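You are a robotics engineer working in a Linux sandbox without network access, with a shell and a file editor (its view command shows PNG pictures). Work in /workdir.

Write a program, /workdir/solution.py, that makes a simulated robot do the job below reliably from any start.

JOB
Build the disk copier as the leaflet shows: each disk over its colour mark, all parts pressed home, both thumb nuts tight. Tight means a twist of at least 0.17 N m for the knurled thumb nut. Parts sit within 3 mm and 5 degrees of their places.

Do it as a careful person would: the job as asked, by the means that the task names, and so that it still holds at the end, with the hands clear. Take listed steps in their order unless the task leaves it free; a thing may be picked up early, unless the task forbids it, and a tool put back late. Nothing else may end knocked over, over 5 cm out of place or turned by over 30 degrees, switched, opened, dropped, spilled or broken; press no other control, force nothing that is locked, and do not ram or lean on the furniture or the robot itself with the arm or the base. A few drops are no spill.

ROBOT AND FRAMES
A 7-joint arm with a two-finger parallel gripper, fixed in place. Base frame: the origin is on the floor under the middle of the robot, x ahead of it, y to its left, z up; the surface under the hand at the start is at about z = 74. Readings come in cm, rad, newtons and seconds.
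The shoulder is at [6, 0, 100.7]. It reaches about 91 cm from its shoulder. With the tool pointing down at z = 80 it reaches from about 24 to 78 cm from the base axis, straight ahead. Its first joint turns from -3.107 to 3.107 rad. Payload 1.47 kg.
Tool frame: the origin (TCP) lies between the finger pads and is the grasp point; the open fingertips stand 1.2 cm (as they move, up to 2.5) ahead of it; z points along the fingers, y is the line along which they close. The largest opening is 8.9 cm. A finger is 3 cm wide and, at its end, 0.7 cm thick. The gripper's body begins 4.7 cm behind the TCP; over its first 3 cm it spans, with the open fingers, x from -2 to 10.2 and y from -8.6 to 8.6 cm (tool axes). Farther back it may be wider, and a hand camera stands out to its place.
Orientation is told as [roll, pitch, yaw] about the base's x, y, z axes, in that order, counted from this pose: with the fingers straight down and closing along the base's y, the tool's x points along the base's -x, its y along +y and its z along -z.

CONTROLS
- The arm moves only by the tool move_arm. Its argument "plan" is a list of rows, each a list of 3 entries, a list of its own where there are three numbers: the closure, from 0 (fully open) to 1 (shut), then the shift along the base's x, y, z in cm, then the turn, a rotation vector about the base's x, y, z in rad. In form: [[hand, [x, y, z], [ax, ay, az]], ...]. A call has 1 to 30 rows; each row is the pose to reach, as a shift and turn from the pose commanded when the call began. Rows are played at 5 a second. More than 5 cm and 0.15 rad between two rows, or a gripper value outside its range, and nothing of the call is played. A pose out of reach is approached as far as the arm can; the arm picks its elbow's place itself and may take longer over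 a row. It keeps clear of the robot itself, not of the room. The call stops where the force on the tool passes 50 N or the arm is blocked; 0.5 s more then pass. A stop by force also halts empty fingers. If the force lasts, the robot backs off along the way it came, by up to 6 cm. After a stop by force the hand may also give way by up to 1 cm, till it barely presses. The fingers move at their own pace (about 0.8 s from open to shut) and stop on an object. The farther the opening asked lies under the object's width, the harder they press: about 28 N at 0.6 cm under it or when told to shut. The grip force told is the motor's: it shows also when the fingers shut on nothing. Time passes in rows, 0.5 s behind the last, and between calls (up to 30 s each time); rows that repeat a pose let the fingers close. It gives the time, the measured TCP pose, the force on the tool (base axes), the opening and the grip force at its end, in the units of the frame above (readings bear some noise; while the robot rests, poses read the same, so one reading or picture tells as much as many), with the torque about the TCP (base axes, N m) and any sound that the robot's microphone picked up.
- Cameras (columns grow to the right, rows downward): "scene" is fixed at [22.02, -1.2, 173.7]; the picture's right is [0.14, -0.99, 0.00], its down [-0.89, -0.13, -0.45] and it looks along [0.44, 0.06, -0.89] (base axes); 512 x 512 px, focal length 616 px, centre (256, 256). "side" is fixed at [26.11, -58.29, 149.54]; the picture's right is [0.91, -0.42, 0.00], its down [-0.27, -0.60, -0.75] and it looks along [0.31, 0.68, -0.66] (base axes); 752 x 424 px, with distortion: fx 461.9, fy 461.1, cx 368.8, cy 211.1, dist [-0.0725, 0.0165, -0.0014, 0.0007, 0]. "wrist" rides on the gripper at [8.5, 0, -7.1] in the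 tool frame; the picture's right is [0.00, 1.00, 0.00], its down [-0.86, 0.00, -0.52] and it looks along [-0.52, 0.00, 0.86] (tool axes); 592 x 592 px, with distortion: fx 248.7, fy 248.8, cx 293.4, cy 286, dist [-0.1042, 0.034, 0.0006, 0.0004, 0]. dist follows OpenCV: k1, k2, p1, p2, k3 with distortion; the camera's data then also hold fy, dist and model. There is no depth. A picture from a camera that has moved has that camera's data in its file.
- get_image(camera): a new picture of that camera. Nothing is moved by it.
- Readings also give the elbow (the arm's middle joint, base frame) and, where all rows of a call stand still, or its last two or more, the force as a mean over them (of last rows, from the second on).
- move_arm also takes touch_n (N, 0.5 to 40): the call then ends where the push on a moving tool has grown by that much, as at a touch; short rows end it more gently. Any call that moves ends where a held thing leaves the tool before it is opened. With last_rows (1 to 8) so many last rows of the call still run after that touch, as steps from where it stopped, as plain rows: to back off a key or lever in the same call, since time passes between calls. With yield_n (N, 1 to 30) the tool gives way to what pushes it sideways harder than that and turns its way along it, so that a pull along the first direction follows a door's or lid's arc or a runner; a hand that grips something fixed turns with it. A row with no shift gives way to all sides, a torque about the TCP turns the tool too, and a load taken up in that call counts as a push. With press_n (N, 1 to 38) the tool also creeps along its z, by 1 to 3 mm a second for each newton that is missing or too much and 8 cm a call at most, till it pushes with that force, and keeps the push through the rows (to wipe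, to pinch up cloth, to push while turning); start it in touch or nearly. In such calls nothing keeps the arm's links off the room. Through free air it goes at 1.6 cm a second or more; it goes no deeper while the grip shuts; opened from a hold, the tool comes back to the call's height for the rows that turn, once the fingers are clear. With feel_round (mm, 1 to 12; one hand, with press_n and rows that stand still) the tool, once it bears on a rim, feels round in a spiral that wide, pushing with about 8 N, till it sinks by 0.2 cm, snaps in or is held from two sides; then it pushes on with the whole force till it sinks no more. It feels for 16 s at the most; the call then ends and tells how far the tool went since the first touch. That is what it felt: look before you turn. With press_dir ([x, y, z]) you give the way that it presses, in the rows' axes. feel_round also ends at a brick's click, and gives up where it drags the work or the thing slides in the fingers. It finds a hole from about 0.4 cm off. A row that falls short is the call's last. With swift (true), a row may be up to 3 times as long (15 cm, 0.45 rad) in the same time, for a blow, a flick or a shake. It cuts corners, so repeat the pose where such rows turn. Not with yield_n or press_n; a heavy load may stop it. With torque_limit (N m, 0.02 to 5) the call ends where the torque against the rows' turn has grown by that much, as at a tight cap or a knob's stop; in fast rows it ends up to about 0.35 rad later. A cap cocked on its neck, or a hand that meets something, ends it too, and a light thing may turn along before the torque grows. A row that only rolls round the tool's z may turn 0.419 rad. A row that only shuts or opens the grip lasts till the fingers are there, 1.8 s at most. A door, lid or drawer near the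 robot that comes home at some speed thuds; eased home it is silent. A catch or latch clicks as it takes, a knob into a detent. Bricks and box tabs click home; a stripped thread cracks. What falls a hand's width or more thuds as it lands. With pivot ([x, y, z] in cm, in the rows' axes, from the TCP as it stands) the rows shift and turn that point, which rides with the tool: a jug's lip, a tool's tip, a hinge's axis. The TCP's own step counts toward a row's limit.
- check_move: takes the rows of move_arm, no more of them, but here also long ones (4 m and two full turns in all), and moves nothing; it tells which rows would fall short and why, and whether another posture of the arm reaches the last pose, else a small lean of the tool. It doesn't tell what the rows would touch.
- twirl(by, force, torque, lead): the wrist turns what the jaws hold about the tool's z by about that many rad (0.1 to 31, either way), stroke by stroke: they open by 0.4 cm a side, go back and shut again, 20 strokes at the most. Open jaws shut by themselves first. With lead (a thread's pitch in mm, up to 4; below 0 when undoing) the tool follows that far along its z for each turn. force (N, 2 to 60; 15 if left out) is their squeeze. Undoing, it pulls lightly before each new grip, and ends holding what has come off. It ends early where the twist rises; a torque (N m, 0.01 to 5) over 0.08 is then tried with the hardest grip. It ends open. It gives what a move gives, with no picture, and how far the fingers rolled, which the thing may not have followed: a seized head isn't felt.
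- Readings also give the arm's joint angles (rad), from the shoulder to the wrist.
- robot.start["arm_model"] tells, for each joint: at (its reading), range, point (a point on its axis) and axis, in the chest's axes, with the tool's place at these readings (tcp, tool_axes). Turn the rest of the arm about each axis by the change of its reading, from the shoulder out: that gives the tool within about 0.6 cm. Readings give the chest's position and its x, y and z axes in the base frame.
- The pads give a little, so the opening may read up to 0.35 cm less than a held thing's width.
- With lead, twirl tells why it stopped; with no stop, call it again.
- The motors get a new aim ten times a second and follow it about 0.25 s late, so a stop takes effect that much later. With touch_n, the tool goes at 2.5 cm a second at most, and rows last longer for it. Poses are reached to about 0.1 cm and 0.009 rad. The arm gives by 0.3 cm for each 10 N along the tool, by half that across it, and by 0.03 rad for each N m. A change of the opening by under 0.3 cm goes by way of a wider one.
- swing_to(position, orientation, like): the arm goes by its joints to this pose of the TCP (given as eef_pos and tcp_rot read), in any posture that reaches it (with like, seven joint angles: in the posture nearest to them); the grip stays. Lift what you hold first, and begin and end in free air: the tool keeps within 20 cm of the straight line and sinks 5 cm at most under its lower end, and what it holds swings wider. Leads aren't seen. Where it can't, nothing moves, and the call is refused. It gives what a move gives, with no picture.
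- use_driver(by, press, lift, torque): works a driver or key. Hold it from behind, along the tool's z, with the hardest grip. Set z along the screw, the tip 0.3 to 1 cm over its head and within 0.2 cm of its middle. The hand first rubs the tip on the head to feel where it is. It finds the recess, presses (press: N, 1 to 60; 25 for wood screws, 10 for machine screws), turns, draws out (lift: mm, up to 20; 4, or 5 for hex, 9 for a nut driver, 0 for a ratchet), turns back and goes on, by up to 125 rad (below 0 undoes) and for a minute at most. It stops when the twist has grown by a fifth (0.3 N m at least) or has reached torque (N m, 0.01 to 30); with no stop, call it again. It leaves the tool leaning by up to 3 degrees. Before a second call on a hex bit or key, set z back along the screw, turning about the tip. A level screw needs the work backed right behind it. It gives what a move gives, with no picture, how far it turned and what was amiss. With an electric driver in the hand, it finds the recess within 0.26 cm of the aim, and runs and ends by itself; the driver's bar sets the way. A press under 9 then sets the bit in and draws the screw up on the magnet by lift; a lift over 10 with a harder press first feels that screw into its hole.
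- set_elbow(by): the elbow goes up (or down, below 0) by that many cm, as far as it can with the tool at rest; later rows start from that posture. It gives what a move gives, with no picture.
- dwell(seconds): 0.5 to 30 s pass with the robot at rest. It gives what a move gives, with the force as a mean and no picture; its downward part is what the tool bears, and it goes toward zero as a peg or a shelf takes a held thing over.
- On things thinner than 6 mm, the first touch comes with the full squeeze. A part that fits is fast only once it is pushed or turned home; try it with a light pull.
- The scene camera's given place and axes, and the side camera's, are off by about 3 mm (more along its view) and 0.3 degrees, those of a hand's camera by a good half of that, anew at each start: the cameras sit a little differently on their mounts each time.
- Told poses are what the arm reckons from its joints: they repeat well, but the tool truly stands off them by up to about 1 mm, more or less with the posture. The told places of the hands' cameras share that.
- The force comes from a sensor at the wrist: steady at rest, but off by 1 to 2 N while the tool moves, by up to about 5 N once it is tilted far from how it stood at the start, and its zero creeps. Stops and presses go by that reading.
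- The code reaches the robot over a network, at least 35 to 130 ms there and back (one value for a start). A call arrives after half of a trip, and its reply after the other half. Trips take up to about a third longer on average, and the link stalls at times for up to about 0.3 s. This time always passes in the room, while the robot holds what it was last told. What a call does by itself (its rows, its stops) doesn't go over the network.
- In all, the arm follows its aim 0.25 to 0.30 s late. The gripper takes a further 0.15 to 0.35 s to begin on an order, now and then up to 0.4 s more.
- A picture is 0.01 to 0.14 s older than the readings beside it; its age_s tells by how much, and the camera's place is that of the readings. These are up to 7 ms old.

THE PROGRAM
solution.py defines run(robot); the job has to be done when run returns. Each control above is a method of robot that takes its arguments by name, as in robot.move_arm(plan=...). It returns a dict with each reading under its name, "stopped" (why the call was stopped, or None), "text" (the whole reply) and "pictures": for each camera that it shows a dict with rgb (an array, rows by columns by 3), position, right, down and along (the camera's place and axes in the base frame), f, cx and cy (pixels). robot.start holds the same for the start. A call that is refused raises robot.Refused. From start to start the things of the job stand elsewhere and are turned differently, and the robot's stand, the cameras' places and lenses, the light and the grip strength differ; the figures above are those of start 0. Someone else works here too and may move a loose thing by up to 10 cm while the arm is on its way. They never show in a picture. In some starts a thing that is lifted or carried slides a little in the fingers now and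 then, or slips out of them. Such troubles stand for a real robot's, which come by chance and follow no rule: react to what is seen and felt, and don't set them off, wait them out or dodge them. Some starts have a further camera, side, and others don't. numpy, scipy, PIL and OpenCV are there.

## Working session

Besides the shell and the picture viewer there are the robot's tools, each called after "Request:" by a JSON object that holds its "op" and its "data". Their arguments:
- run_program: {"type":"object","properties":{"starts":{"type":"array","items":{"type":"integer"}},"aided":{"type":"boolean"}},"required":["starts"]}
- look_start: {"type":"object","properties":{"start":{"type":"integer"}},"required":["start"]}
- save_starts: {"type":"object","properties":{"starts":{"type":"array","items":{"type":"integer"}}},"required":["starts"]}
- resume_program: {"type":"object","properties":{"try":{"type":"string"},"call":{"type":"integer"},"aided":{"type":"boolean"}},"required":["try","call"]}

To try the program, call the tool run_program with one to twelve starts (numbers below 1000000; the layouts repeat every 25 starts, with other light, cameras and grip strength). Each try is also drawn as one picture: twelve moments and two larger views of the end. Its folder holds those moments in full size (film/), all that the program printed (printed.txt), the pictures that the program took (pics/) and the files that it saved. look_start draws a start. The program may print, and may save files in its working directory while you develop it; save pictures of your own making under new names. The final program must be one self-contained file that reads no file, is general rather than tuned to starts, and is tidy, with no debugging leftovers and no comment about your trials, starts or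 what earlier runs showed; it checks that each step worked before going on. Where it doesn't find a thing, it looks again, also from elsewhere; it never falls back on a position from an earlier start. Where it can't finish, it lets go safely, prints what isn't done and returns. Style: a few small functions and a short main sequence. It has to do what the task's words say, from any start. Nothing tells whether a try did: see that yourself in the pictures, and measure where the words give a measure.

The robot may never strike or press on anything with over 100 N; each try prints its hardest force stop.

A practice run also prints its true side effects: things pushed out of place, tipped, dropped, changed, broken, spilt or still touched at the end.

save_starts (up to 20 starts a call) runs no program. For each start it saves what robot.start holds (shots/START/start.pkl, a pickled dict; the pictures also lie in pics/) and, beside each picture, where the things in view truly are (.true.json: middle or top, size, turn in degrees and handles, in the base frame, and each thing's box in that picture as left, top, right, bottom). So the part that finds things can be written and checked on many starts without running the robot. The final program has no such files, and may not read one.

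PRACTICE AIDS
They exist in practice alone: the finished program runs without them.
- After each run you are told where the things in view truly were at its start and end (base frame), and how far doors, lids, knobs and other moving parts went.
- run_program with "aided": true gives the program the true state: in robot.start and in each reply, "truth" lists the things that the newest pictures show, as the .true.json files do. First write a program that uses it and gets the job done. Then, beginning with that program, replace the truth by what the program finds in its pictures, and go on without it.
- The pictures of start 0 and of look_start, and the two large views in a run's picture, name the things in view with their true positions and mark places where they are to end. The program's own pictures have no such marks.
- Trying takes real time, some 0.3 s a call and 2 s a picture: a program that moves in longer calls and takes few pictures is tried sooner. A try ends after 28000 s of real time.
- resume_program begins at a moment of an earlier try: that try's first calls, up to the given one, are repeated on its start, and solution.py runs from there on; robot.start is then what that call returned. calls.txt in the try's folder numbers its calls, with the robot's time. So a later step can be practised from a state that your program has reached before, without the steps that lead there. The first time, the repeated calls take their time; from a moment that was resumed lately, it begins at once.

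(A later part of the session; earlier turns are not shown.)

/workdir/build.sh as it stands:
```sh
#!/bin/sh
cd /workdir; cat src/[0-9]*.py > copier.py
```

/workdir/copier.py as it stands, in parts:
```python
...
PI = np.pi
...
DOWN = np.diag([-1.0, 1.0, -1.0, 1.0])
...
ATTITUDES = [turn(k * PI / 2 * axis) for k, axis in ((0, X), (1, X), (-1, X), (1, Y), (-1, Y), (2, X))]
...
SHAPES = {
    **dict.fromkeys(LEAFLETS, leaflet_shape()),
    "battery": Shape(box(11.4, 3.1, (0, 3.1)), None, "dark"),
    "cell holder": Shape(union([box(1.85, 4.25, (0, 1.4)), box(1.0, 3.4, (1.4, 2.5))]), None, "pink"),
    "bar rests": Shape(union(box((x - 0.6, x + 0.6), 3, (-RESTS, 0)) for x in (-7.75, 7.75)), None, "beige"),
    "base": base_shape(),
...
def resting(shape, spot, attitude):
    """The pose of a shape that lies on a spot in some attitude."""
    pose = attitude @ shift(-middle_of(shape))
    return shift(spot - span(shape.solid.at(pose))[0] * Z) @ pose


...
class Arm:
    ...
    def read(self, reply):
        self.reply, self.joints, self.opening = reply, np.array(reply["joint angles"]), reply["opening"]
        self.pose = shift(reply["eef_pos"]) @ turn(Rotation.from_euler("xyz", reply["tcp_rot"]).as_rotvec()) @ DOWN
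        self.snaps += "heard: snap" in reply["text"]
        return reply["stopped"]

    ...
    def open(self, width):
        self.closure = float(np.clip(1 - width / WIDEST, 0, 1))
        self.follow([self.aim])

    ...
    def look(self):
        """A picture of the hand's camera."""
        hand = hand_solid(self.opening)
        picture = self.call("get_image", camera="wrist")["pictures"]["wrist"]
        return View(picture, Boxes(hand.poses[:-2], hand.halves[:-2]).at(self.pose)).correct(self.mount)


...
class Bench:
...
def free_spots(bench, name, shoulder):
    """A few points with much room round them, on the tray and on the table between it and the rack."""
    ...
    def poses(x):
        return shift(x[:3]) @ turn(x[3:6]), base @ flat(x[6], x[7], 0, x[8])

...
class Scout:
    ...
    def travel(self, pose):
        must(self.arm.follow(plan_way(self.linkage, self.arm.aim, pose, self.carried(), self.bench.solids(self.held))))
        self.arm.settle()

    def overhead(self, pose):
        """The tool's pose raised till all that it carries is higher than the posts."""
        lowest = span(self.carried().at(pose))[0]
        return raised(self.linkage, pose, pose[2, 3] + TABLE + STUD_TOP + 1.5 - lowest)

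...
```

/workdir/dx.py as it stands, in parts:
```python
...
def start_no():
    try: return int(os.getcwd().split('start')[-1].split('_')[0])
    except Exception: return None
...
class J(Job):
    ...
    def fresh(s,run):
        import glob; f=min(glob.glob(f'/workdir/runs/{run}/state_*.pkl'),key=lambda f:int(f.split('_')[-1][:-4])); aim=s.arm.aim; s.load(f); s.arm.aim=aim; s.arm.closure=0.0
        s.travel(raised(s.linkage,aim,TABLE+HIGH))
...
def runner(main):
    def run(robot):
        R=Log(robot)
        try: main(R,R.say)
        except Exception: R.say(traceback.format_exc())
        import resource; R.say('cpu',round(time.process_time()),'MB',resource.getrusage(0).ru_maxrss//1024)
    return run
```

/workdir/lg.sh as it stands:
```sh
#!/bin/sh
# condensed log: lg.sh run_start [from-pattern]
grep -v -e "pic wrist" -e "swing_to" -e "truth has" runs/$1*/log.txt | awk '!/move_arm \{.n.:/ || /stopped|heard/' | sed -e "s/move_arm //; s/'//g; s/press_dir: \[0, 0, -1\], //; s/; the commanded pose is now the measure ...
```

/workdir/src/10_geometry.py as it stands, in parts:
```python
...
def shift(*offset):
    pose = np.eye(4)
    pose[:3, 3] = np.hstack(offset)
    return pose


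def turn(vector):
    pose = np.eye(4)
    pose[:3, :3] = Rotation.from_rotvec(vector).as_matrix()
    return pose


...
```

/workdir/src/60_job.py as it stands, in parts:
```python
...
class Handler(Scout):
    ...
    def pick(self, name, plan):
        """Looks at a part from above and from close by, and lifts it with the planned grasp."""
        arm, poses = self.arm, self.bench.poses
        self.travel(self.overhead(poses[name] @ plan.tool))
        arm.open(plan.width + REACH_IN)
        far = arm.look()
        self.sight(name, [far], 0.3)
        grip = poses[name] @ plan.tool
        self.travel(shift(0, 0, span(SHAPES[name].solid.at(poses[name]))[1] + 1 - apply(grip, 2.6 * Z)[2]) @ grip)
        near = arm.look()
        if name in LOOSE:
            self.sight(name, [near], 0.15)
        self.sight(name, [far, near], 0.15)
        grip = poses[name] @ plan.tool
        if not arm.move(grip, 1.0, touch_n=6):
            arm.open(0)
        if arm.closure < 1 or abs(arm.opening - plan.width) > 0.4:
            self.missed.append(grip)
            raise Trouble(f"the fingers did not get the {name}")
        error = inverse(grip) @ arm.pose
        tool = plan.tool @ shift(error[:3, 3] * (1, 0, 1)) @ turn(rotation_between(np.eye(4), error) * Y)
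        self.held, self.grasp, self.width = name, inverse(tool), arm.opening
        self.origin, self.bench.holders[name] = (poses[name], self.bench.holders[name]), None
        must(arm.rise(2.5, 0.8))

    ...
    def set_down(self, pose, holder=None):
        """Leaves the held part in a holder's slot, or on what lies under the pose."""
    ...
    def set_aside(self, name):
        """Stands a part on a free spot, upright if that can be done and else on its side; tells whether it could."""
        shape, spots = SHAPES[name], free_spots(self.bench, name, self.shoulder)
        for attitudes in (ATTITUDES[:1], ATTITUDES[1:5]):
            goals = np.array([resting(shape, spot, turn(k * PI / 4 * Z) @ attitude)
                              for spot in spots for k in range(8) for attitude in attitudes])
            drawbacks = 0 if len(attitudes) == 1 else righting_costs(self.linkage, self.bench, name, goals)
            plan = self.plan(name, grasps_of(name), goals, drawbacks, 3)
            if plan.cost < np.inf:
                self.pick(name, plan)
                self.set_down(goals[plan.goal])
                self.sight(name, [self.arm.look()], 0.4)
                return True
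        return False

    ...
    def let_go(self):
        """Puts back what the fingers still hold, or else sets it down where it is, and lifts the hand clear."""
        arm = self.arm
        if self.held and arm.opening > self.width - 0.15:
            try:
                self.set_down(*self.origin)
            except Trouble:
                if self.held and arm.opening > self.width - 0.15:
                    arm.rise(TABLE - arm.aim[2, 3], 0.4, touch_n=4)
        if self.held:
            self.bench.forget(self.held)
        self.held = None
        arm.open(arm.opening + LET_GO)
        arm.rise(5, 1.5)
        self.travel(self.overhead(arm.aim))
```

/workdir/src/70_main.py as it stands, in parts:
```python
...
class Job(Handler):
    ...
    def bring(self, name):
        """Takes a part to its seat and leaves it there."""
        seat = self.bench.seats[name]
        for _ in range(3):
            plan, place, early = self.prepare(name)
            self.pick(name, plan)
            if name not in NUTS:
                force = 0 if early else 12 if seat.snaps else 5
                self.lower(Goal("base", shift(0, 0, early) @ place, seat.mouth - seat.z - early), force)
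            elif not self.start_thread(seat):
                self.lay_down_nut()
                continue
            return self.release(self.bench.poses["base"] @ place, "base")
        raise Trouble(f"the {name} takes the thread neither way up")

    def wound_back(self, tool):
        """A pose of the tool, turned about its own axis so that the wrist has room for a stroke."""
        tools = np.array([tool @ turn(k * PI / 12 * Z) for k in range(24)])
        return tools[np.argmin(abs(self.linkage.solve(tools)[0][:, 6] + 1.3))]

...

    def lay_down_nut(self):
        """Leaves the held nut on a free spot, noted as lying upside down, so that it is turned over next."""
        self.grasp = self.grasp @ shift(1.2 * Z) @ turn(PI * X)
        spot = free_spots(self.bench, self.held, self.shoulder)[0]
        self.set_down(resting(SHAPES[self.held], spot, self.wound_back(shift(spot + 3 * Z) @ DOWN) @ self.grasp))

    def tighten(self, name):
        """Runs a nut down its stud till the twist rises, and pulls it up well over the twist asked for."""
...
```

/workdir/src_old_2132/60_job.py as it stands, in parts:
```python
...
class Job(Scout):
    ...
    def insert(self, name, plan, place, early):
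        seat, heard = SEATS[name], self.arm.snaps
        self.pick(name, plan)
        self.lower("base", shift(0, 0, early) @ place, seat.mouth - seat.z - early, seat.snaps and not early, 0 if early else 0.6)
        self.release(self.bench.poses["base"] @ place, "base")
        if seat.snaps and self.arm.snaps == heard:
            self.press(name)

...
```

```bash
cd /workdir; for s in 305 317; do ./lg.sh 021_start$s | sed -n '/STEP red disk/,$p' | grep -v -e "^refit rack" -e inhand | cut -c1-190; done
```

```text
STEP red disk call 50
PLAN red disk 2.14 7.0 [-0.0,0.0,9.7,0.0,0.0,0.0] 0 cpu 0.2
refit red disk [0.05,-0.0,0.0,0.03,0.15,-0.01] 0.82 119 T [-0.04,-0.1,-0.03] yaw 0.3 tilt 0
refit red disk [-0.0,0.01,0.0,0.02,-0.02,-0.01] 0.82 223 T [-0.05,-0.08,-0.03] yaw 0.3 tilt 0
  #57 {touch_n: 6,n: 8,d: [0.01,-0.02,-5.37]} [70.96,11.17,84.1] F [0.0,0.5,-0.5] M [-0.07,0.0,0.0] o 7.78 0.0
refit base [-0.07,-0.05,0.0,0.0,-0.0,0.09] 0.79 282 T [-0.12,-0.08,-0.05] yaw -0.6 tilt 0
refit base [0.02,-0.0,-0.0,-0.0,0.0,-0.11] 0.73 271 T [-0.12,-0.06,-0.05] yaw -0.4 tilt 0
  #64 {touch_n: 6,n: 3,d: [0.01,-0.02,0.0]} [54.45,-7.06,95.12] F [0.0,0.6,-1.4] M [-0.1,0.01,-0.01] o 6.98 27.9
  #65 {touch_n: 4,n: 11,d: [-0.0,-0.0,-2.2]} [54.54,-7.01,93.5] F [0.0,0.2,0.4] M [-0.05,-0.04,0.0] o 6.98 27.4 row 10: touch the
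  #67 {touch_n: 6,n: 3,d: [0.7,0.01,0.0]} [55.21,-6.99,95.09] F [-0.2,0.6,-1.4] M [-0.09,-0.02,0.0] o 6.98 27.7
  #68 {touch_n: 4,n: 11,d: [-0.0,-0.0,-2.2]} [55.3,-6.99,93.46] F [-0.4,0.5,-0.5] M [-0.09,-0.08,-0.01] o 6.98 28.0 row 10: touch the
slide 0.17
  #70 {touch_n: 6,n: 4,d: [0.47,0.0,-0.04]} [55.76,-7.03,94.96] F [-0.1,0.4,-1.3] M [-0.07,-0.01,0.0] o 6.98 27.6
  #71 {touch_n: 4,n: 8,d: [0.0,0.0,-1.45]} [55.8,-7.03,93.46] F [0.0,0.6,-1.4] M [-0.1,0.01,0.01] o 6.98 27.4
  #72 {touch_n: 2.5,n: 12,d: [0.95,0.01,-0.0]} [56.39,-6.99,93.45] F [-1.5,0.0,-0.8] M [-0.04,0.07,0.0] o 6.98 27.5 row 9: touch the 
  #73 {touch_n: 4,n: 11,d: [-1.6,-0.01,-0.46]} [54.74,-6.99,93.04] F [-1.5,0.1,-2.0] M [-0.01,0.14,0.0] o 6.98 27.3
  #74 {touch_n: 4,n: 6,d: [-0.31,-0.0,-0.24]} [54.53,-7.03,92.77] F [0.0,0.3,-1.4] M [-0.04,0.0,-0.01] o 6.98 28.0
  #75 {touch_n: 8,n: 16,d: [0.0,0.0,-5.39]} [54.48,-7.0,87.4] F [-0.3,0.3,-1.1] M [-0.03,0.07,-0.01] o 6.98 27.7
  #76 {touch_n: 12,n: 11,d: [0.0,0.0,-1.32]} [54.47,-7.01,86.81] F [-1.2,0.7,-0.3] M [-0.11,-0.01,-0.01] o 6.98 27.2 heard: snap row 9: touch the 
lowered [-0.05,0.02,0.13,0.18,0.27,0.18]
  #82 {touch_n: 4,n: 13,d: [0.0,0.0,-3.0]} [58.33,-11.21,86.35] F [-0.1,0.4,-0.2] M [-0.07,-0.01,-0.01] o 0.0 22.3 row 12: touch the
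  #83 {touch_n: 20,n: 19,d: [0.0,0.0,-2.5]} [58.75,-11.21,86.32] F [-0.2,0.3,0.7] M [-0.06,-0.02,0.0] o 0.0 22.4 row 11: touch the
pressed -0.030879369330747863
  #85 {touch_n: 4,n: 11,d: [0.0,0.0,-2.5]} [58.8,-11.24,86.34] F [-0.3,0.5,0.2] M [-0.08,-0.04,0.0] o 0.0 23.0
  #86 {touch_n: 35,n: 19,d: [0.0,0.0,-2.5]} [59.49,-11.24,86.27] F [-5.3,3.1,33.3] M [0.05,0.19,-0.04] o 0.0 22.5
  #91 {touch_n: 4,n: 13,d: [0.0,0.0,-3.0]} [50.82,-11.29,86.34] F [-0.3,0.4,0.4] M [-0.08,-0.04,0.0] o 0.0 21.7 row 11: touch the
  #92 {touch_n: 20,n: 19,d: [0.0,0.0,-2.5]} [51.13,-11.29,86.34] F [-0.2,0.2,1.1] M [-0.02,-0.02,-0.01] o 0.0 22.9 heard: pop row 10: touch the
pressed -0.012189606798060026
  #94 {touch_n: 4,n: 11,d: [0.0,0.0,-2.5]} [51.19,-11.34,86.33] F [0.2,0.6,1.8] M [-0.06,0.05,-0.01] o 0.0 23.1
  #95 {touch_n: 35,n: 19,d: [0.0,0.0,-2.5]} [51.66,-11.3,86.2] F [0.1,0.1,-0.3] M [-0.01,0.0,0.0] o 0.0 22.6 row 16: touch the
STEP fan call 100
PLAN fan inf 0 None None cpu 4.7
ASIDE fan
PLAN fan 6.09 1.5 [0.0,-3.02,3.65,0.0,37.5,-90.0] 8 cpu 8.5
refit fan [0.03,0.01,0.0,-0.0,0.0,-0.04] 0.99 94 T [-0.17,-0.07,-0.01] yaw -0.5 tilt 0
refit fan [0.0,0.01,-0.0,-0.0,0.0,-0.03] 0.96 78 T [-0.18,-0.06,-0.0] yaw -0.4 tilt 0
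refit fan [-0.0,-0.01,-0.0,-0.0,0.0,0.01] 0.98 172 T [-0.18,-0.07,-0.0] yaw -0.5 tilt 0
  #107 {touch_n: 6,n: 8,d: [0.01,-0.01,-5.42]} [78.62,-42.87,77.62] F [-0.2,0.1,-0.4] M [-0.03,-0.05,0.0] o 2.27 0.0
  #114 {touch_n: 3,n: 11,d: [0.0,0.0,-2.2]} [64.26,-18.15,77.63] F [-0.5,0.2,-0.1] M [-0.01,-0.1,-0.09] o 1.48 28.0 row 9: touch the 
refit fan [0.05,-0.03,0.0,0.0,0.0,-0.19] 0.97 78 T [-0.13,-0.11,-0.0] yaw 0.2 tilt 0
PLAN fan 2.88 6.0 [0.5,0.0,5.04,0.0,0.0,-180.0] 1 cpu 6.9
refit fan [-0.02,-0.03,-0.0,0.0,-0.0,-0.29] 0.64 271 T [-0.11,-0.09,0.0] yaw 0.5 tilt 0
refit fan [0.02,-0.0,-0.01,-0.0,-0.0,0.11] 0.67 271 T [-0.13,-0.09,0.01] yaw 0.4 tilt 0
refit fan [-0.01,0.0,-0.01,-0.0,-0.0,-0.03] 0.66 542 T [-0.12,-0.09,0.02] yaw 0.4 tilt 0
  #124 {touch_n: 6,n: 7,d: [0.01,0.0,-4.57]} [64.69,-15.21,79.02] F [-0.3,0.2,-0.2] M [-0.04,-0.04,0.0] o 6.77 0.1
refit base [0.03,-0.01,-0.0,0.0,0.01,-0.06] 0.71 231 T [-0.11,-0.03,-0.05] yaw -0.4 tilt 0
refit base [-0.03,0.03,0.0,0.0,0.03,-0.01] 0.58 163 T [-0.14,-0.06,-0.05] yaw -0.4 tilt 0
  #131 {touch_n: 6,n: 3,d: [0.03,0.03,0.0]} [54.53,-4.17,84.29] F [0.3,0.3,-0.8] M [-0.05,0.05,-0.01] o 6.01 27.9
  #132 {touch_n: 4,n: 11,d: [-0.0,0.0,-2.2]} [54.49,-4.15,82.07] F [-0.1,0.2,-0.8] M [-0.04,-0.01,0.0] o 6.01 27.7
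  #133 {touch_n: 5,n: 10,d: [0.0,0.0,-1.11]} [54.49,-4.15,81.56] F [-0.2,0.0,0.1] M [0.0,-0.01,0.0] o 6.01 27.5 row 6: touch the 
lowered [-0.02,-0.0,0.0,-0.01,0.12,-0.21]
PROUD?
refit fan [-0.02,-0.02,-0.07,0.02,-0.03,-0.03] 0.74 144 T [-0.11,-0.06,0.07] yaw -0.3 tilt 0
  #140 {touch_n: 4,n: 13,d: [0.0,0.0,-3.0]} [54.5,-4.61,85.03] F [-0.2,0.3,0.2] M [-0.04,0.02,0.0] o 0.0 22.1 row 11: touch the
  #141 {touch_n: 20,n: 19,d: [0.0,0.0,-2.5]} [54.53,-4.62,85.03] F [0.2,0.4,0.9] M [-0.05,0.09,-0.01] o 0.0 22.1 row 8: touch the 
pressed 0.07680551642323508
  #143 {touch_n: 4,n: 11,d: [0.0,0.0,-2.5]} [54.52,-4.6,85.04] F [-0.7,-0.1,0.6] M [0.02,-0.04,-0.01] o 0.0 22.6 row 11: touch the
  #144 {touch_n: 35,n: 19,d: [0.0,0.0,-2.5]} [54.54,-4.61,85.04] F [-2.5,0.4,3.7] M [0.01,0.05,0.0] o 0.0 21.9 row 13: touch the
STEP dust filter call 149
PLAN dust filter 3.9 2.12 [-0.0,0.0,8.87,0.0,-7.5,-180.0] 0 cpu 3.1
refit dust filter [-0.04,-0.0,0.0,-0.02,-0.06,0.0] 0.85 193 T [-0.12,-0.09,0.01] yaw 0.4 tilt 0
refit dust filter [-0.02,-0.0,-0.0,-0.03,0.02,0.0] 0.79 384 T [-0.12,-0.09,0.01] yaw 0.4 tilt 0
  #156 {touch_n: 6,n: 5,d: [0.0,-0.01,-2.49]} [50.92,11.76,83.26] F [-0.3,0.1,-0.4] M [-0.03,-0.02,0.0] o 2.88 0.0
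refit base [0.05,-0.03,0.0,-0.0,0.0,0.1] 0.89 158 T [-0.11,-0.01,-0.05] yaw -0.5 tilt 0
refit base [-0.03,0.01,0.0,0.0,0.02,0.06] 0.78 107 T [-0.12,-0.04,-0.05] yaw -0.5 tilt 0
  #163 {touch_n: 6,n: 3,d: [0.0,0.03,0.0]} [54.41,-2.31,88.24] F [-0.1,0.7,-0.6] M [-0.11,-0.01,-0.01] o 2.2 27.8
  #164 {touch_n: 4,n: 11,d: [-0.0,0.0,-2.2]} [54.43,-2.25,86.03] F [-0.1,0.1,-0.7] M [0.0,-0.01,0.0] o 2.2 27.5
  #165 {touch_n: 5,n: 11,d: [0.0,0.0,-1.24]} [54.45,-2.25,85.41] F [-0.2,0.4,0.6] M [-0.06,0.02,-0.01] o 2.2 27.5 row 9: touch the 
lowered [-0.01,0.01,0.02,-0.11,0.07,-0.1]
PROUD?
refit dust filter [-0.0,0.02,-0.07,-0.07,-0.0,-0.04] 0.74 92 T [-0.05,-0.06,0.07] yaw -0.5 tilt 0
  #170 {n: 8,d: [0.01,-1.19,0.54]} [54.78,-2.43,92.66] F [-0.3,-0.1,5.2] M [-0.06,-0.06,0.0] o 0.0 22.4 row 3: the held thing left the tool
Traceback (most recent call last):
  File "/workdir/dx.py",line 65,in run
    try: main(R,R.say)
         ~~~~^^^^^^^^^
  File "solution.py",line 15,in main
    j.install(w); j.press(w); j.arm.rise(-2.5,0.3,touch_n=4); j.arm.rise(-2.5,0.15,touch_n=35); j.arm.rise(3); j.let_go()
                  ~~~~~~~^^^
  File "/workdir/dx.py",line 56,in press
    r=Job.press(s,n); s.say(pressed,r); return r
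  File "/workdir/copier.py",line 1503,in press
    self.travel(shift(0,0,2.5) @ tool)
    ~~~~~~~~~~~^^^^^^^^^^^^^^^^^^^^^^^^^
  File "/workdir/copier.py",line 1079,in travel
    must(self.arm.follow(plan_way(self.linkage,self.arm.aim,pose,self.carried(),self.bench.solids(self.held))))
         ~~~~~~~~~~~~~~~^^^^^^^^^^^^^^^^^^^^^^^^^^^^^^^^^^^^^^^^^^^^^^^^^^^^^^^^^^^^^^^^^^^^^^^^^^^^^^^^^^^^^^^^^^
  File "/workdir/copier.py",line 783,in follow
    raise Trouble("it slipped out of the fingers")
copier.Trouble: it slipped out of the fingers

cpu 44 MB 492
STEP red disk call 46
PLAN red disk 2.15 7.0 [-0.0,0.0,9.7,0.0,0.0,0.0] 0 cpu 0.2
refit red disk [-0.0,-0.04,-0.0,0.08,-0.01,-0.0] 0.79 117 T [-0.04,0.01,-0.04] yaw -0.3 tilt 0
refit red disk [0.02,-0.02,-0.0,0.05,0.02,-0.02] 0.78 224 T [-0.04,-0.01,-0.04] yaw -0.4 tilt 0
  #53 {touch_n: 6,n: 8,d: [-0.01,0.01,-5.37]} [69.06,21.17,84.12] F [0.0,0.1,0.1] M [-0.01,-0.01,-0.01] o 7.76 0.0
refit base [-0.11,0.01,0.0,0.0,0.01,0.06] 0.71 279 T [0.08,0.02,-0.05] yaw -0.2 tilt 0
refit base [0.04,-0.04,-0.0,-0.0,0.01,-0.02] 0.71 276 T [0.02,-0.0,-0.05] yaw -0.2 tilt 0
  #62 {touch_n: 6,n: 3,d: [0.05,0.03,0.0]} [46.87,-5.51,95.15] F [0.3,0.2,-1.2] M [-0.02,0.04,0.01] o 7.0 27.9
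  #63 {touch_n: 4,n: 11,d: [-0.0,0.0,-2.2]} [46.88,-5.45,92.93] F [0.0,-0.1,-1.2] M [0.02,0.0,0.01] o 7.0 27.6
  #64 {touch_n: 8,n: 16,d: [0.0,0.0,-5.36]} [46.92,-5.48,87.57] F [0.1,-0.3,-1.1] M [0.06,0.01,0.02] o 7.0 28.0
  #65 {touch_n: 12,n: 11,d: [0.0,0.0,-1.3]} [46.92,-5.49,86.9] F [-0.4,-0.2,0.8] M [0.06,0.09,-0.01] o 7.0 27.9 heard: snap row 10: touch the
lowered [-0.02,0.01,0.03,0.21,0.01,0.04]
  #71 {touch_n: 4,n: 13,d: [0.0,0.0,-3.0]} [44.94,-0.16,86.21] F [0.2,-0.3,0.4] M [0.03,0.02,0.0] o 0.0 21.5 heard: pop row 12: touch the
  #72 {touch_n: 20,n: 19,d: [0.0,0.0,-2.5]} [45.26,-0.26,86.22] F [0.5,0.2,1.4] M [-0.01,0.07,0.0] o 0.0 21.5 row 9: touch the 
pressed -0.1326860051207035
  #74 {touch_n: 4,n: 11,d: [0.0,0.0,-2.5]} [45.25,-0.23,86.33] F [0.1,-0.3,-0.1] M [0.06,0.02,0.01] o 0.0 21.5
  #75 {touch_n: 35,n: 19,d: [0.0,0.0,-2.5]} [45.72,-0.37,86.22] F [0.3,-0.4,1.3] M [0.03,0.04,0.01] o 0.0 21.6 row 14: touch the
  #80 {touch_n: 4,n: 13,d: [0.0,0.0,-3.0]} [51.97,-2.9,86.23] F [0.1,-0.2,0.6] M [0.05,0.02,0.0] o 0.0 21.4 row 12: touch the
  #81 {touch_n: 20,n: 19,d: [0.0,0.0,-2.5]} [52.33,-3.05,86.23] F [0.4,0.0,1.7] M [0.01,0.06,0.0] o 0.0 22.0 row 10: touch the
pressed -0.11954326679146732
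  #83 {touch_n: 4,n: 11,d: [0.0,0.0,-2.5]} [52.29,-3.05,86.29] F [0.3,-0.1,0.2] M [0.01,0.04,0.0] o 0.0 21.7
  #84 {touch_n: 35,n: 19,d: [0.0,0.0,-2.5]} [53.06,-3.26,86.15] F [0.3,-0.2,0.4] M [0.03,0.04,0.0] o 0.0 21.7 row 18: touch the
STEP fan call 89
PLAN fan 2.88 6.0 [-0.5,0.0,5.04,0.0,0.0,0.0] 0 cpu 6.8
refit tray [-0.01,-0.0,-0.0,0.01,0.01,-0.01] 0.86 312
refit fan [0.02,-0.0,-0.0,-0.0,0.04,-0.0] 0.58 204 T [0.02,-0.05,0.0] yaw 0.1 tilt 0
refit tray [0.05,-0.0,-0.0,0.01,0.01,-0.01] 0.66 278
refit fan [0.01,0.01,-0.0,0.02,-0.03,-0.0] 0.46 204 T [0.02,0.0,0.0] yaw 0.1 tilt 0
refit tray [-0.03,0.0,-0.0,0.02,0.02,0.05] 0.73 591
refit fan [0.01,0.0,-0.0,0.01,-0.02,-0.0] 0.51 408 T [0.02,-0.02,-0.0] yaw 0.0 tilt 0
  #96 {touch_n: 6,n: 7,d: [-0.0,-0.03,-4.55]} [64.01,-21.26,79.46] F [0.6,-0.3,0.3] M [0.06,0.08,0.0] o 6.76 0.0
slide -0.44
refit base [0.03,0.01,-0.0,0.0,-0.0,-0.09] 0.67 232 T [0.02,-0.03,-0.05] yaw -0.1 tilt 0
refit base [0.01,-0.01,0.0,0.01,0.02,0.06] 0.7 168 T [0.01,-0.04,-0.05] yaw -0.1 tilt 0
  #104 {touch_n: 6,n: 3,d: [-0.04,-0.23,0.09]} [45.8,-8.45,84.82] F [0.8,-0.2,-0.3] M [0.03,0.12,0.01] o 6.0 27.6
  #105 {touch_n: 4,n: 11,d: [-0.0,0.0,-2.2]} [45.85,-8.36,82.97] F [0.7,0.3,-0.2] M [0.08,0.09,-0.01] o 6.0 27.5 row 10: touch the
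  #106 {touch_n: 5,n: 12,d: [0.0,0.0,-1.45]} [45.82,-8.37,82.02] F [0.4,-0.2,0.7] M [0.06,0.08,0.01] o 6.0 27.8 row 10: touch the
lowered [0.08,-0.0,-0.1,-0.04,-0.14,0.09]
PROUD?
refit fan [0.01,-0.02,-0.05,0.04,0.04,-0.09] 0.53 149 T [0.03,-0.01,0.06] yaw -0.1 tilt 0
  #113 {touch_n: 4,n: 13,d: [0.0,0.0,-3.0]} [46.1,-7.74,84.92] F [0.0,-0.1,0.8] M [0.05,0.04,0.0] o 0.0 22.3 row 12: touch the
  #114 {touch_n: 20,n: 19,d: [0.0,0.0,-2.5]} [46.13,-7.74,84.92] F [0.1,0.0,1.4] M [0.04,0.09,0.0] o 0.0 21.8 row 7: touch the 
pressed -0.028313134119471783
  #116 {touch_n: 4,n: 11,d: [0.0,0.0,-2.5]} [46.1,-7.74,84.94] F [0.8,-0.2,0.6] M [0.03,0.12,0.01] o 0.0 22.3
  #117 {touch_n: 35,n: 19,d: [0.0,0.0,-2.5]} [46.16,-7.76,84.9] F [0.6,0.0,1.1] M [0.01,0.06,0.0] o 0.0 22.2 row 12: touch the
STEP dust filter call 122
PLAN dust filter 3.9 2.12 [-0.0,0.0,8.87,0.0,-7.5,-180.0] 0 cpu 3.5
refit dust filter [-0.03,-0.0,0.0,0.01,-0.05,-0.0] 0.87 192 T [0.06,0.02,0.02] yaw -0.2 tilt 0
refit dust filter [-0.01,-0.0,-0.0,-0.02,0.01,-0.0] 0.76 383 T [0.06,0.02,0.02] yaw -0.2 tilt 0
  #129 {touch_n: 6,n: 5,d: [-0.0,0.0,-2.5]} [49.01,22.64,83.23] F [0.7,-0.1,0.5] M [0.02,0.08,-0.01] o 2.88 0.0
refit base [0.0,-0.02,0.0,-0.0,0.0,-0.01] 0.9 153 T [-0.01,-0.04,-0.05] yaw -0.1 tilt 0
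refit base [-0.02,0.03,-0.0,-0.0,-0.01,-0.06] 0.78 119 T [0.03,-0.03,-0.05] yaw -0.1 tilt 0
  #137 {touch_n: 6,n: 3,d: [-0.05,-0.01,-0.0]} [45.17,-9.99,88.21] F [0.7,-0.4,0.2] M [0.06,0.1,-0.02] o 2.2 28.0
  #138 {touch_n: 4,n: 11,d: [-0.0,0.0,-2.2]} [45.15,-9.99,86.05] F [0.7,-0.3,0.3] M [0.04,0.07,-0.02] o 2.2 27.9
  #139 {touch_n: 5,n: 11,d: [0.0,0.0,-1.28]} [45.24,-9.99,85.36] F [0.8,-0.2,0.9] M [0.04,0.08,-0.01] o 2.2 28.2 row 8: touch the 
lowered [0.01,-0.07,-0.01,0.08,0.0,-0.07]
PROUD?
refit dust filter [0.0,0.01,-0.1,-0.04,0.01,-0.0] 0.72 86 T [0.04,0.04,0.12] yaw -0.1 tilt 0
  #144 {n: 8,d: [0.44,1.14,0.53]} [45.41,-9.89,92.35] F [0.0,-0.3,5.7] M [0.14,-0.01,-0.01] o 0.0 23.0 row 3: the held thing left the tool
Traceback (most recent call last):
  File "/workdir/dx.py",line 65,in run
    try: main(R,R.say)
         ~~~~^^^^^^^^^
  File "solution.py",line 15,in main
    j.install(w); j.press(w); j.arm.rise(-2.5,0.3,touch_n=4); j.arm.rise(-2.5,0.15,touch_n=35); j.arm.rise(3); j.let_go()
                  ~~~~~~~^^^
  File "/workdir/dx.py",line 56,in press
    r=Job.press(s,n); s.say(pressed,r); return r
  File "/workdir/copier.py",line 1503,in press
    self.travel(shift(0,0,2.5) @ tool)
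    ~~~~~~~~~~~^^^^^^^^^^^^^^^^^^^^^^^^^
  File "/workdir/copier.py",line 1079,in travel
    must(self.arm.follow(plan_way(self.linkage,self.arm.aim,pose,self.carried(),self.bench.solids(self.held))))
         ~~~~~~~~~~~~~~~^^^^^^^^^^^^^^^^^^^^^^^^^^^^^^^^^^^^^^^^^^^^^^^^^^^^^^^^^^^^^^^^^^^^^^^^^^^^^^^^^^^^^^^^^^
  File "/workdir/copier.py",line 783,in follow
    raise Trouble("it slipped out of the fingers")
copier.Trouble: it slipped out of the fingers

cpu 29 MB 492
```

```bash
cd /workdir && ./lg.sh 021_start306 | grep -v -e "^refit rack" -e "^refit tray" | cut -c1-230 | head -90
```

```text
STEP right nut call 2
PLAN right nut 0.99 2.4 [0.0,0.0,2.75,0.0,0.0,75.0] 1 cpu 0.1
refit right nut [-0.02,-0.02,-0.0,-0.0,0.0,0.02] 0.92 61
refit right nut [0.02,0.03,0.0,-0.0,-0.0,-0.03] 0.94 61
refit right nut [-0.0,-0.01,0.0,-0.0,-0.0,-0.02] 0.9 122
  #9 {touch_n: 6,n: 5,d: [0.01,-0.03,-2.05]} [-27.57,-41.31,76.75] F [0.2,0.6,0.1] M [-0.08,0.02,-0.01] o 3.15 0.0
inhand same [0.89,0.88,0.9] 
refit base [-0.06,0.07,0.0,-0.0,0.0,0.01] 0.83 440 T [-0.02,-0.01,-0.05] yaw -0.1 tilt 0
inhand same [0.83,0.85,0.88] 
refit base [0.03,-0.02,0.0,-0.0,0.0,-0.02] 0.85 434 T [0.01,-0.03,-0.05] yaw -0.1 tilt 0
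  #19 {touch_n: 4,n: 13,d: [-0.0,0.0,-1.5]} [-9.02,-51.48,91.99] F [-0.4,0.4,-0.2] M [-0.07,-0.06,0.0] o 2.36 27.8
  #20 {touch_n: 6,n: 13,d: [0.0,0.0,1.5]} [-9.02,-51.48,93.43] F [-0.1,0.3,-0.3] M [-0.06,-0.02,0.0] o 2.36 27.3
PRINT Trouble with the right nut: there is no clear way for the arm.
  #21 {touch_n: 4,n: 30,d: [0.0,0.0,-11.91]} [-9.01,-51.5,91.43] F [0.2,0.8,0.4] M [-0.05,0.02,-0.01] o 2.36 28.0 row 7: touch the 
AGAIN right nut call 25
refit base [0.0,-0.03,0.0,0.03,0.01,0.0] 0.69 2826 T [0.01,-0.06,-0.05] yaw -0.1 tilt 0
refit base [0.0,-0.03,0.0,0.03,0.01,0.0] 0.69 2825 T [0.02,-0.06,-0.05] yaw -0.1 tilt 0
refit right nut [-0.02,0.07,-0.62,0.07,0.1,-0.02] 0.91 244
locate fan [ -2.5 -38.9  76.8] 4 1.6 [-2.5,-38.88,73.98,-0.0,0.0,-54.64] T [0.1,-0.02,0.02] yaw 0.6 tilt 0 cpu 9.3
locate power module [ -2.5 -38.9  76.8] 4 0.72 [-4.0,-41.2,78.25,87.21,-53.08,-137.23] T [1.69,-18.28,-2.78] yaw -40.8 tilt 90 cpu 6.5
locate power module [ -2.9 -58.8  75.9] 4 1.55 [-2.91,-59.62,75.51,90.0,0.0,-177.37] T [0.06,-0.08,-0.01] yaw -0.6 tilt 90 cpu 7.0
locate heat sink [  3.5 -58.6  75.6] 4 1.29 [3.53,-57.51,75.2,-89.99,0.0,175.94] T [0.04,-0.09,-0.0] yaw 89.1 tilt 90 cpu 11.0
locate left nut [  3.5 -58.6  75.6] 4 0.59 [3.11,-58.25,76.13,-3.46,-3.45,-119.54] cpu 18.5
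locate left nut [-17.7 -54.2  76.4] 4 2.31 [-17.78,-54.35,75.81,0.0,-0.0,-175.7] cpu 21.6
  #120 {touch_n: 6,n: 6,d: [0.0,0.0,-3.0]} [-9.02,-51.48,92.37] F [-0.1,0.3,-0.3] M [-0.03,-0.01,0.01] o 3.15 0.1
  #121 twirl {by: 25.132741228718345,lead: 0.8,torque: 0.22} [-8.99,-51.48,92.39] F [0.2,-0.1,0.6] M [0.02,0.02,0.02] o 0.0 22.7 J [-1.78,0.26,-0.08,1.841,0.024,1.044,-1.351] fingers rolled: 0.0 strokes: 0 stopped: the grip shut o
  #127 {touch_n: 6,n: 6,d: [0.0,0.0,-3.0]} [-9.01,-51.48,92.22] F [0.1,0.0,-0.1] M [0.01,0.01,0.02] o 3.19 0.1
  #128 twirl {by: 12.566370614359172,lead: 0.8,torque: 0.22} [-9.0,-51.42,92.11] F [0.3,-0.3,-0.1] M [0.05,0.04,0.01] o 3.55 0.1 J [-1.08,0.377,-0.878,1.845,0.333,1.07,1.581] fingers rolled: 12.566 strokes: 5
  #135 {touch_n: 6,n: 6,d: [0.0,0.0,-3.0]} [-8.99,-51.47,92.2] F [0.3,-0.3,-0.4] M [0.04,0.04,0.0] o 3.15 0.1
  #136 twirl {by: 12.566370614359172,lead: 0.8,torque: 0.22} [-9.05,-51.46,92.38] F [0.0,0.1,0.3] M [0.0,0.0,0.01] o 0.0 23.0 J [-1.803,0.26,-0.056,1.838,0.016,1.047,-1.344] fingers rolled: 0.0 strokes: 0 stopped: the grip shut on
  #142 {touch_n: 6,n: 6,d: [0.0,0.0,-3.0]} [-9.04,-51.42,92.23] F [0.3,-0.3,0.0] M [0.05,0.05,0.0] o 3.19 0.0
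  #143 twirl {by: 12.566370614359172,lead: 0.8,torque: 0.22} [-8.92,-51.24,92.39] F [0.6,-0.3,-0.3] M [0.05,0.09,0.01] o 0.0 23.1 J [-1.777,0.251,-0.084,1.852,0.024,1.038,-1.349] fingers rolled: 0.0 strokes: 0 stopped: the jaws ar
  #149 {touch_n: 6,n: 6,d: [0.0,0.0,-3.0]} [-9.01,-51.48,92.24] F [0.1,-0.1,-0.3] M [0.01,0.04,0.0] o 3.19 0.0
  #150 twirl {by: 12.566370614359172,lead: 0.8,torque: 0.22} [-8.96,-51.47,92.46] F [0.2,-0.1,-0.3] M [0.03,0.03,0.0] o 0.0 22.5 J [-1.806,0.258,-0.052,1.84,0.016,1.045,-1.34] fingers rolled: 0.0 strokes: 1 stopped: the grip shut 
PRINT Trouble with the right nut: the right nut does not get tight.
AGAIN right nut call 156
refit base [-0.03,0.01,0.0,0.01,0.02,0.02] 0.72 2713 T [-0.02,-0.05,-0.05] yaw -0.1 tilt 0
refit base [-0.03,0.01,0.0,0.01,0.02,0.03] 0.72 2713 T [-0.02,-0.05,-0.05] yaw -0.2 tilt 0
refit right nut [0.04,0.03,-0.61,0.05,-0.04,-0.01] 0.91 244
locate fan [ -2.4 -38.8  76.8] 4 1.63 [-2.49,-38.88,73.97,0.0,0.0,125.6] T [0.09,-0.03,0.03] yaw 0.4 tilt 0 cpu 9.1
locate power module [ -2.4 -38.8  76.8] 4 0.74 [-3.22,-40.37,78.78,-153.96,-87.17,98.29] T [0.82,-19.17,-3.24] yaw 83.7 tilt 90 cpu 5.6
locate power module [ -3.2 -58.5  75.6] 4 1.52 [-2.88,-59.64,75.51,90.0,-0.0,-176.26] T [0.04,-0.06,-0.01] yaw -1.7 tilt 90 cpu 6.6
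locate heat sink [  3.5 -58.6  75.6] 4 1.43 [3.38,-59.53,75.21,-90.0,-0.0,-4.22] T [0.05,-0.06,-0.01] yaw 89.2 tilt 90 cpu 10.7
locate left nut [  3.5 -58.6  75.6] 4 1.12 [3.3,-58.8,75.3,9.32,7.83,57.52] cpu 20.2
locate left nut [-17.6 -54.4  76.4] 4 2.32 [-17.79,-54.37,75.8,-0.0,0.0,66.55] cpu 20.4
  #248 {touch_n: 6,n: 6,d: [0.0,0.0,-3.0]} [-8.99,-51.44,92.37] F [0.3,-0.5,-0.2] M [0.08,0.05,0.03] o 3.19 0.0
  #249 twirl {by: 25.132741228718345,lead: 0.8,torque: 0.22} [-8.99,-51.46,92.39] F [0.2,-0.7,-0.1] M [0.1,0.05,0.01] o 0.0 21.9 J [-1.787,0.26,-0.075,1.84,0.023,1.045,-1.349] fingers rolled: 0.0 strokes: 0 stopped: the grip shut 
  #255 {touch_n: 6,n: 6,d: [0.0,0.0,-3.0]} [-9.0,-51.5,92.16] F [0.3,-0.1,0.2] M [0.01,0.03,0.02] o 3.19 0.0
  #256 twirl {by: 12.566370614359172,lead: 0.8,torque: 0.22} [-9.05,-51.46,92.17] F [0.3,-0.1,0.2] M [0.02,0.06,0.02] o 3.44 0.1 J [-1.079,0.394,-0.888,1.827,0.349,1.093,1.566] fingers rolled: 12.566 strokes: 5
  #263 {touch_n: 6,n: 6,d: [0.0,0.0,-3.0]} [-9.02,-51.44,92.2] F [0.4,-0.4,0.1] M [0.05,0.05,0.02] o 3.19 0.1
  #264 twirl {by: 12.566370614359172,lead: 0.8,torque: 0.22} [-8.97,-51.45,92.12] F [0.1,-0.1,-0.3] M [0.02,0.0,0.02] o 3.44 0.0 J [-1.073,0.394,-0.89,1.829,0.344,1.089,1.574] fingers rolled: 12.566 strokes: 5
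  #271 {touch_n: 6,n: 6,d: [0.0,0.0,-3.0]} [-9.0,-51.49,92.18] F [0.4,-0.2,0.0] M [0.05,0.06,0.01] o 3.15 0.1
  #272 twirl {by: 12.566370614359172,lead: 0.8,torque: 0.22} [-8.96,-51.47,92.08] F [0.5,-0.1,-0.4] M [0.03,0.07,0.01] o 3.44 0.1 J [-1.075,0.393,-0.888,1.833,0.346,1.086,1.58] fingers rolled: 12.566 strokes: 5
  #279 {touch_n: 6,n: 6,d: [0.0,0.0,-3.0]} [-9.01,-51.49,92.23] F [0.4,-0.5,-0.6] M [0.08,0.06,0.01] o 3.25 0.1
  #280 twirl {by: 12.566370614359172,lead: 0.8,torque: 0.22} [-8.95,-51.51,92.15] F [0.8,-0.4,-0.3] M [0.07,0.13,0.02] o 3.33 0.1 J [-1.087,0.386,-0.876,1.833,0.346,1.084,1.571] fingers rolled: 12.566 strokes: 5
PRINT Trouble with the right nut: the right nut does not get tight.
AGAIN right nut call 289
refit base [0.03,-0.0,0.0,0.01,-0.0,-0.04] 0.73 2712 T [0.01,-0.05,-0.05] yaw -0.1 tilt 0
refit base [0.02,-0.0,0.0,0.01,-0.01,-0.02] 0.73 2713 T [0.01,-0.05,-0.05] yaw -0.1 tilt 0
refit right nut [-0.06,0.03,-0.64,0.03,-0.02,-0.01] 0.92 229
locate fan [ -2.4 -38.9  76.8] 4 1.64 [-2.49,-38.88,73.98,0.0,-0.0,125.75] T [0.09,-0.02,0.02] yaw 0.3 tilt 0 cpu 8.4
locate power module [ -2.4 -38.9  76.8] 4 0.82 [-3.18,-40.42,75.41,176.52,88.1,-58.9] T [0.79,-19.12,0.12] yaw 60.9 tilt 90 cpu 6.1
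locate power module [ -2.9 -58.7  75.5] 4 1.6 [-2.9,-59.62,75.51,-90.0,0.0,2.95] T [0.05,-0.07,-0.01] yaw -0.9 tilt 90 cpu 7.3
locate heat sink [  3.5 -58.6  75.6] 4 1.41 [3.37,-59.54,75.22,90.0,-0.0,175.58] T [0.06,-0.06,-0.02] yaw 89.4 tilt 90 cpu 11.7
locate left nut [  3.5 -58.6  75.6] 4 1.12 [3.33,-58.76,75.32,8.45,5.37,54.12] cpu 21.3
locate left nut [-17.8 -54.4  76.3] 4 2.31 [-17.78,-54.37,75.8,-0.0,-0.0,-115.84] cpu 21.6
  #383 {touch_n: 6,n: 6,d: [0.0,0.0,-3.0]} [-9.02,-51.44,92.37] F [0.4,0.2,-0.6] M [-0.03,0.05,0.02] o 3.25 0.1
  #384 twirl {by: 25.132741228718345,lead: 0.8,torque: 0.22} [-9.02,-51.44,92.4] F [0.9,-0.5,-0.1] M [0.05,0.12,0.03] o 0.0 22.6 J [-1.778,0.258,-0.084,1.843,0.026,1.042,-1.349] fingers rolled: 0.0 strokes: 0 stopped: the grip shu
  #390 {touch_n: 6,n: 6,d: [0.0,0.0,-3.0]} [-9.06,-51.44,92.18] F [0.5,-0.2,0.0] M [0.04,0.07,0.02] o 3.19 0.0
  #391 twirl {by: 12.566370614359172,lead: 0.8,torque: 0.22} [-9.0,-51.4,92.13] F [0.6,-0.5,0.0] M [0.08,0.08,0.03] o 3.44 0.0 J [-1.089,0.387,-0.873,1.829,0.332,1.087,1.585] fingers rolled: 12.566 strokes: 5
  #398 {touch_n: 6,n: 6,d: [0.0,0.0,-3.0]} [-9.0,-51.52,92.21] F [0.5,-0.2,0.0] M [0.04,0.07,0.02] o 3.19 0.1
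  #399 twirl {by: 12.566370614359172,lead: 0.8,torque: 0.22} [-9.09,-51.45,92.1] F [0.4,-0.4,0.1] M [0.06,0.06,0.02] o 3.44 0.1 J [-1.082,0.387,-0.88,1.834,0.337,1.08,1.573] fingers rolled: 12.566 strokes: 5
  #406 {touch_n: 6,n: 6,d: [0.0,0.0,-3.0]} [-9.0,-51.47,92.14] F [0.7,-0.6,0.1] M [0.1,0.11,0.03] o 3.25 0.1
  #407 twirl {by: 12.566370614359172,lead: 0.8,torque: 0.22} [-9.04,-51.4,91.98] F [0.7,-0.4,-0.4] M [0.06,0.1,0.03] o 3.33 0.0 J [-1.082,0.384,-0.88,1.841,0.344,1.073,1.576] fingers rolled: 12.566 strokes: 5
  #414 {touch_n: 6,n: 6,d: [0.0,0.0,-3.0]} [-9.05,-51.51,92.23] F [0.5,-0.3,-0.4] M [0.05,0.08,0.02] o 3.25 0.1
  #415 twirl {by: 12.566370614359172,lead: 0.8,torque: 0.22} [-9.0,-51.54,92.05] F [0.6,-0.4,-0.4] M [0.07,0.08,0.03] o 3.25 0.1 J [-1.087,0.391,-0.876,1.827,0.342,1.086,1.581] fingers rolled: 12.566 strokes: 5
PRINT Trouble with the right nut: the right nut does not get tight.
AGAIN right nut call 424
refit base [-0.02,-0.01,0.0,0.01,-0.02,0.0] 0.73 2707 T [-0.01,-0.06,-0.05] yaw -0.1 tilt 0
refit base [-0.02,-0.01,0.0,0.01,-0.02,0.0] 0.73 2707 T [-0.01,-0.06,-0.05] yaw -0.1 tilt 0
refit right nut [0.07,0.03,-0.61,0.05,-0.01,-0.0] 0.89 244
locate fan [ -2.5 -38.9  76.9] 4 1.62 [-2.49,-38.88,73.98,-0.0,0.0,-54.34] T [0.09,-0.02,0.02] yaw 0.3 tilt 0 cpu 9.0
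locate power module [ -2.5 -38.9  76.9] 4 0.88 [-1.61,-37.0,75.5,-90.0,0.0,-142.37] T [-1.84,-21.09,0.0] yaw -35.6 tilt 90 cpu 7.0
locate power module [ -2.9 -58.8  75.5] 4 1.58 [-2.9,-59.64,75.51,-90.0,0.0,2.7] T [0.04,-0.06,-0.01] yaw -0.7 tilt 90 cpu 7.2
locate heat sink [  3.5 -58.5  75.7] 4 1.45 [3.37,-59.51,75.21,-90.0,-0.0,-4.33] T [0.05,-0.08,-0.01] yaw 89.3 tilt 90 cpu 12.1
locate left nut [  3.5 -58.5  75.7] 4 1.11 [3.23,-58.72,75.37,6.05,-14.33,139.64] cpu 22.7
locate left nut [-17.6 -54.4  76.4] 4 2.28 [-17.78,-54.36,75.8,0.0,0.0,65.73] cpu 22.0
  #516 {touch_n: 6,n: 6,d: [0.0,0.0,-3.0]} [-8.98,-51.49,92.34] F [1.0,-0.8,-0.2] M [0.13,0.14,0.02] o 3.15 0.1
  #517 twirl {by: 25.132741228718345,lead: 0.8,torque: 0.22} [-8.98,-51.49,92.38] F [1.1,-0.9,0.1] M [0.13,0.16,0.01] o 0.0 22.2 J [-1.778,0.26,-0.084,1.841,0.026,1.044,-1.351] fingers rolled: 0.0 strokes: 0 stopped: the jaws are 
  #523 {touch_n: 6,n: 6,d: [0.0,0.0,-3.0]} [-9.0,-51.43,92.23] F [1.0,-0.7,-0.4] M [0.11,0.14,0.02] o 3.19 0.1
```

```bash
cd /workdir && grep -oh "heard: [a-z ,]*" runs/0[012]*/log.txt | sed 's/ stopped.*//' | sort | uniq -c; grep -n "heard: [a-z, ]*pop" runs/0[012]*/log.txt | cut -c1-260
```

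```text
      2 heard: pop
    113 heard: snap
     14 heard: snap stops so far
      1 heard: thud
runs/021_start305/log.txt:131:  #92 move_arm {'touch_n': 20, 'n': 19, 'd': [0.0, 0.0, -2.5]} t 167.2 [51.13, -11.29, 86.34] F [-0.2, 0.2, 1.1] M [-0.02, -0.02, -0.01] o 0.0 22.9 heard: pop stopped in row 10: touch the
runs/021_start317/log.txt:108:  #71 move_arm {'touch_n': 4, 'n': 13, 'd': [0.0, 0.0, -3.0]} t 136.7 [44.94, -0.16, 86.21] F [0.2, -0.3, 0.4] M [0.03, 0.02, 0.0] o 0.0 21.5 heard: pop stopped in row 12: touch the
```

```bash
cd /workdir && python - <<'E'
def sub(f,a,b):
    s=open(f).read(); assert s.count(a)==1,(f,a,s.count(a)); open(f,'w').write(s.replace(a,b))
sub('src/70_main.py','''    def lay_down_nut(self):
        """Leaves the held nut on a free spot, noted as lying upside down, so that it is turned over next."""
        self.grasp = self.grasp @ shift(1.2 * Z) @ turn(PI * X)
        spot = free_spots(self.bench, self.held, self.shoulder)[0]
        self.set_down(resting(SHAPES[self.held], spot, self.wound_back(shift(spot + 3 * Z) @ DOWN) @ self.grasp))

''','')
sub('src/70_main.py','''                self.lay_down_nut()
                continue
''','''                self.set_down(*self.origin)
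                self.bench.poses[name] = self.bench.poses[name] @ shift(1.2 * Z) @ turn(PI * X)      # it is upside down
                continue
''')
sub('src/60_job.py','for attitudes in (ATTITUDES[:1], ATTITUDES[1:5]):','for attitudes in (ATTITUDES[:1], ATTITUDES[1:5], ATTITUDES[5:]):')
sub('src/60_job.py','''        arm.open(0)
        self.travel(shift(0, 0, 2.5) @ tool)
''','''        self.travel(self.overhead(tool))
        arm.open(0)
        self.travel(shift(0, 0, 2.5) @ tool)
''')
E
./build.sh; cat > solution.py <<'E'
import sys; sys.path.insert(0,'/workdir')
from dx import *
def main(R,say):
    j=J(R); n=start_no(); j.fresh(f'020_start{n}')
    j.bring('right nut')
    j.arm.open(3.2); j.travel(shift(0,0,3)@j.arm.aim); j.arm.look()
run=runner(main)
E
python -c "import solution"
```

```text
(no output)
```

Request:
{"op": "run_program", "data": {"starts": [306], "aided": true}}

```text
start 306: the program ran to its end; ended at 243 s after 116 calls; force stops 0; side effects: none; picture: runs/022_start306/film.png
truly, at the start (base frame, cm): disk copier base middle [3.0, -51.5, 81.9], turned -180.0 degrees; ribbed guide wall middle [27.6, -57.5, 78.8], turned 180.0 degrees; ribbed guide wall middle [27.6, -52.0, 78.8], turned -180.0 degrees; square case fan middle [-2.4, -38.9, 77.0], turned -54.0 degrees; white dust filter middle [27.6, -46.3, 78.3], turned -90.0 degrees; top bar middle [3.3, -62.9, 75.5], turned -177.0 degrees; copier memory module middle [-20.1, -64.3, 76.3], turned 180.0 degrees; copier memory module middle [-24.1, -64.3, 76.3], turned 180.0 degrees; gold heat sink middle [3.5, -58.6, 75.2], turned 85.0 degrees; black power module middle [-2.9, -58.8, 75.5], turned -178.0 degrees; purple boot stick middle [-14.6, -47.8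, 77.2], turned -180.0 degrees; red disk caddy middle [26.4, -66.3, 80.1], turned 180.0 degrees; orange disk caddy middle [33.6, -66.3, 80.1], turned 180.0 degrees; yellow disk caddy middle [21.6, -66.3, 80.1], turned 180.0 degrees; green disk caddy middle [28.8, -66.3, 80.1], turned 180.0 degrees; blue disk caddy middle [24.0, -66.3, 80.1], turned 180.0 degrees
truly, at the end (base frame, cm): disk copier base middle [3.0, -51.5, 81.9], turned -180.0 degrees; ribbed guide wall middle [27.6, -57.5, 78.8], turned 180.0 degrees; ribbed guide wall middle [27.6, -52.0, 78.8], turned -180.0 degrees; square case fan middle [-2.4, -38.9, 77.0], turned -54.0 degrees; white dust filter middle [27.6, -46.3, 78.3], turned -90.0 degrees; top bar middle [3.3, -62.9, 75.5], turned -177.0 degrees; copier memory module middle [-20.1, -64.3, 76.3], turned -180.0 degrees; copier memory module middle [-24.1, -64.3, 76.3], turned -180.0 degrees; gold heat sink middle [3.5, -58.6, 75.2], turned 85.0 degrees; black power module middle [-2.9, -58.8, 75.5], turned -178.0 degrees; purple boot stick middle [-14.6, -47.8, 77.2], turned -180.0 degrees; red disk caddy middle [26.4, -66.3, 80.1], turned 180.0 degrees; orange disk caddy middle [33.6, -66.3, 80.1], turned 180.0 degrees; yellow disk caddy middle [21.6, -66.3, 80.1], turned 180.0 degrees; green disk caddy middle [28.8, -66.3, 80.1], turned 180.0 degrees; blue disk caddy middle [24.0, -66.3, 80.1], turned 180.0 degrees
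```

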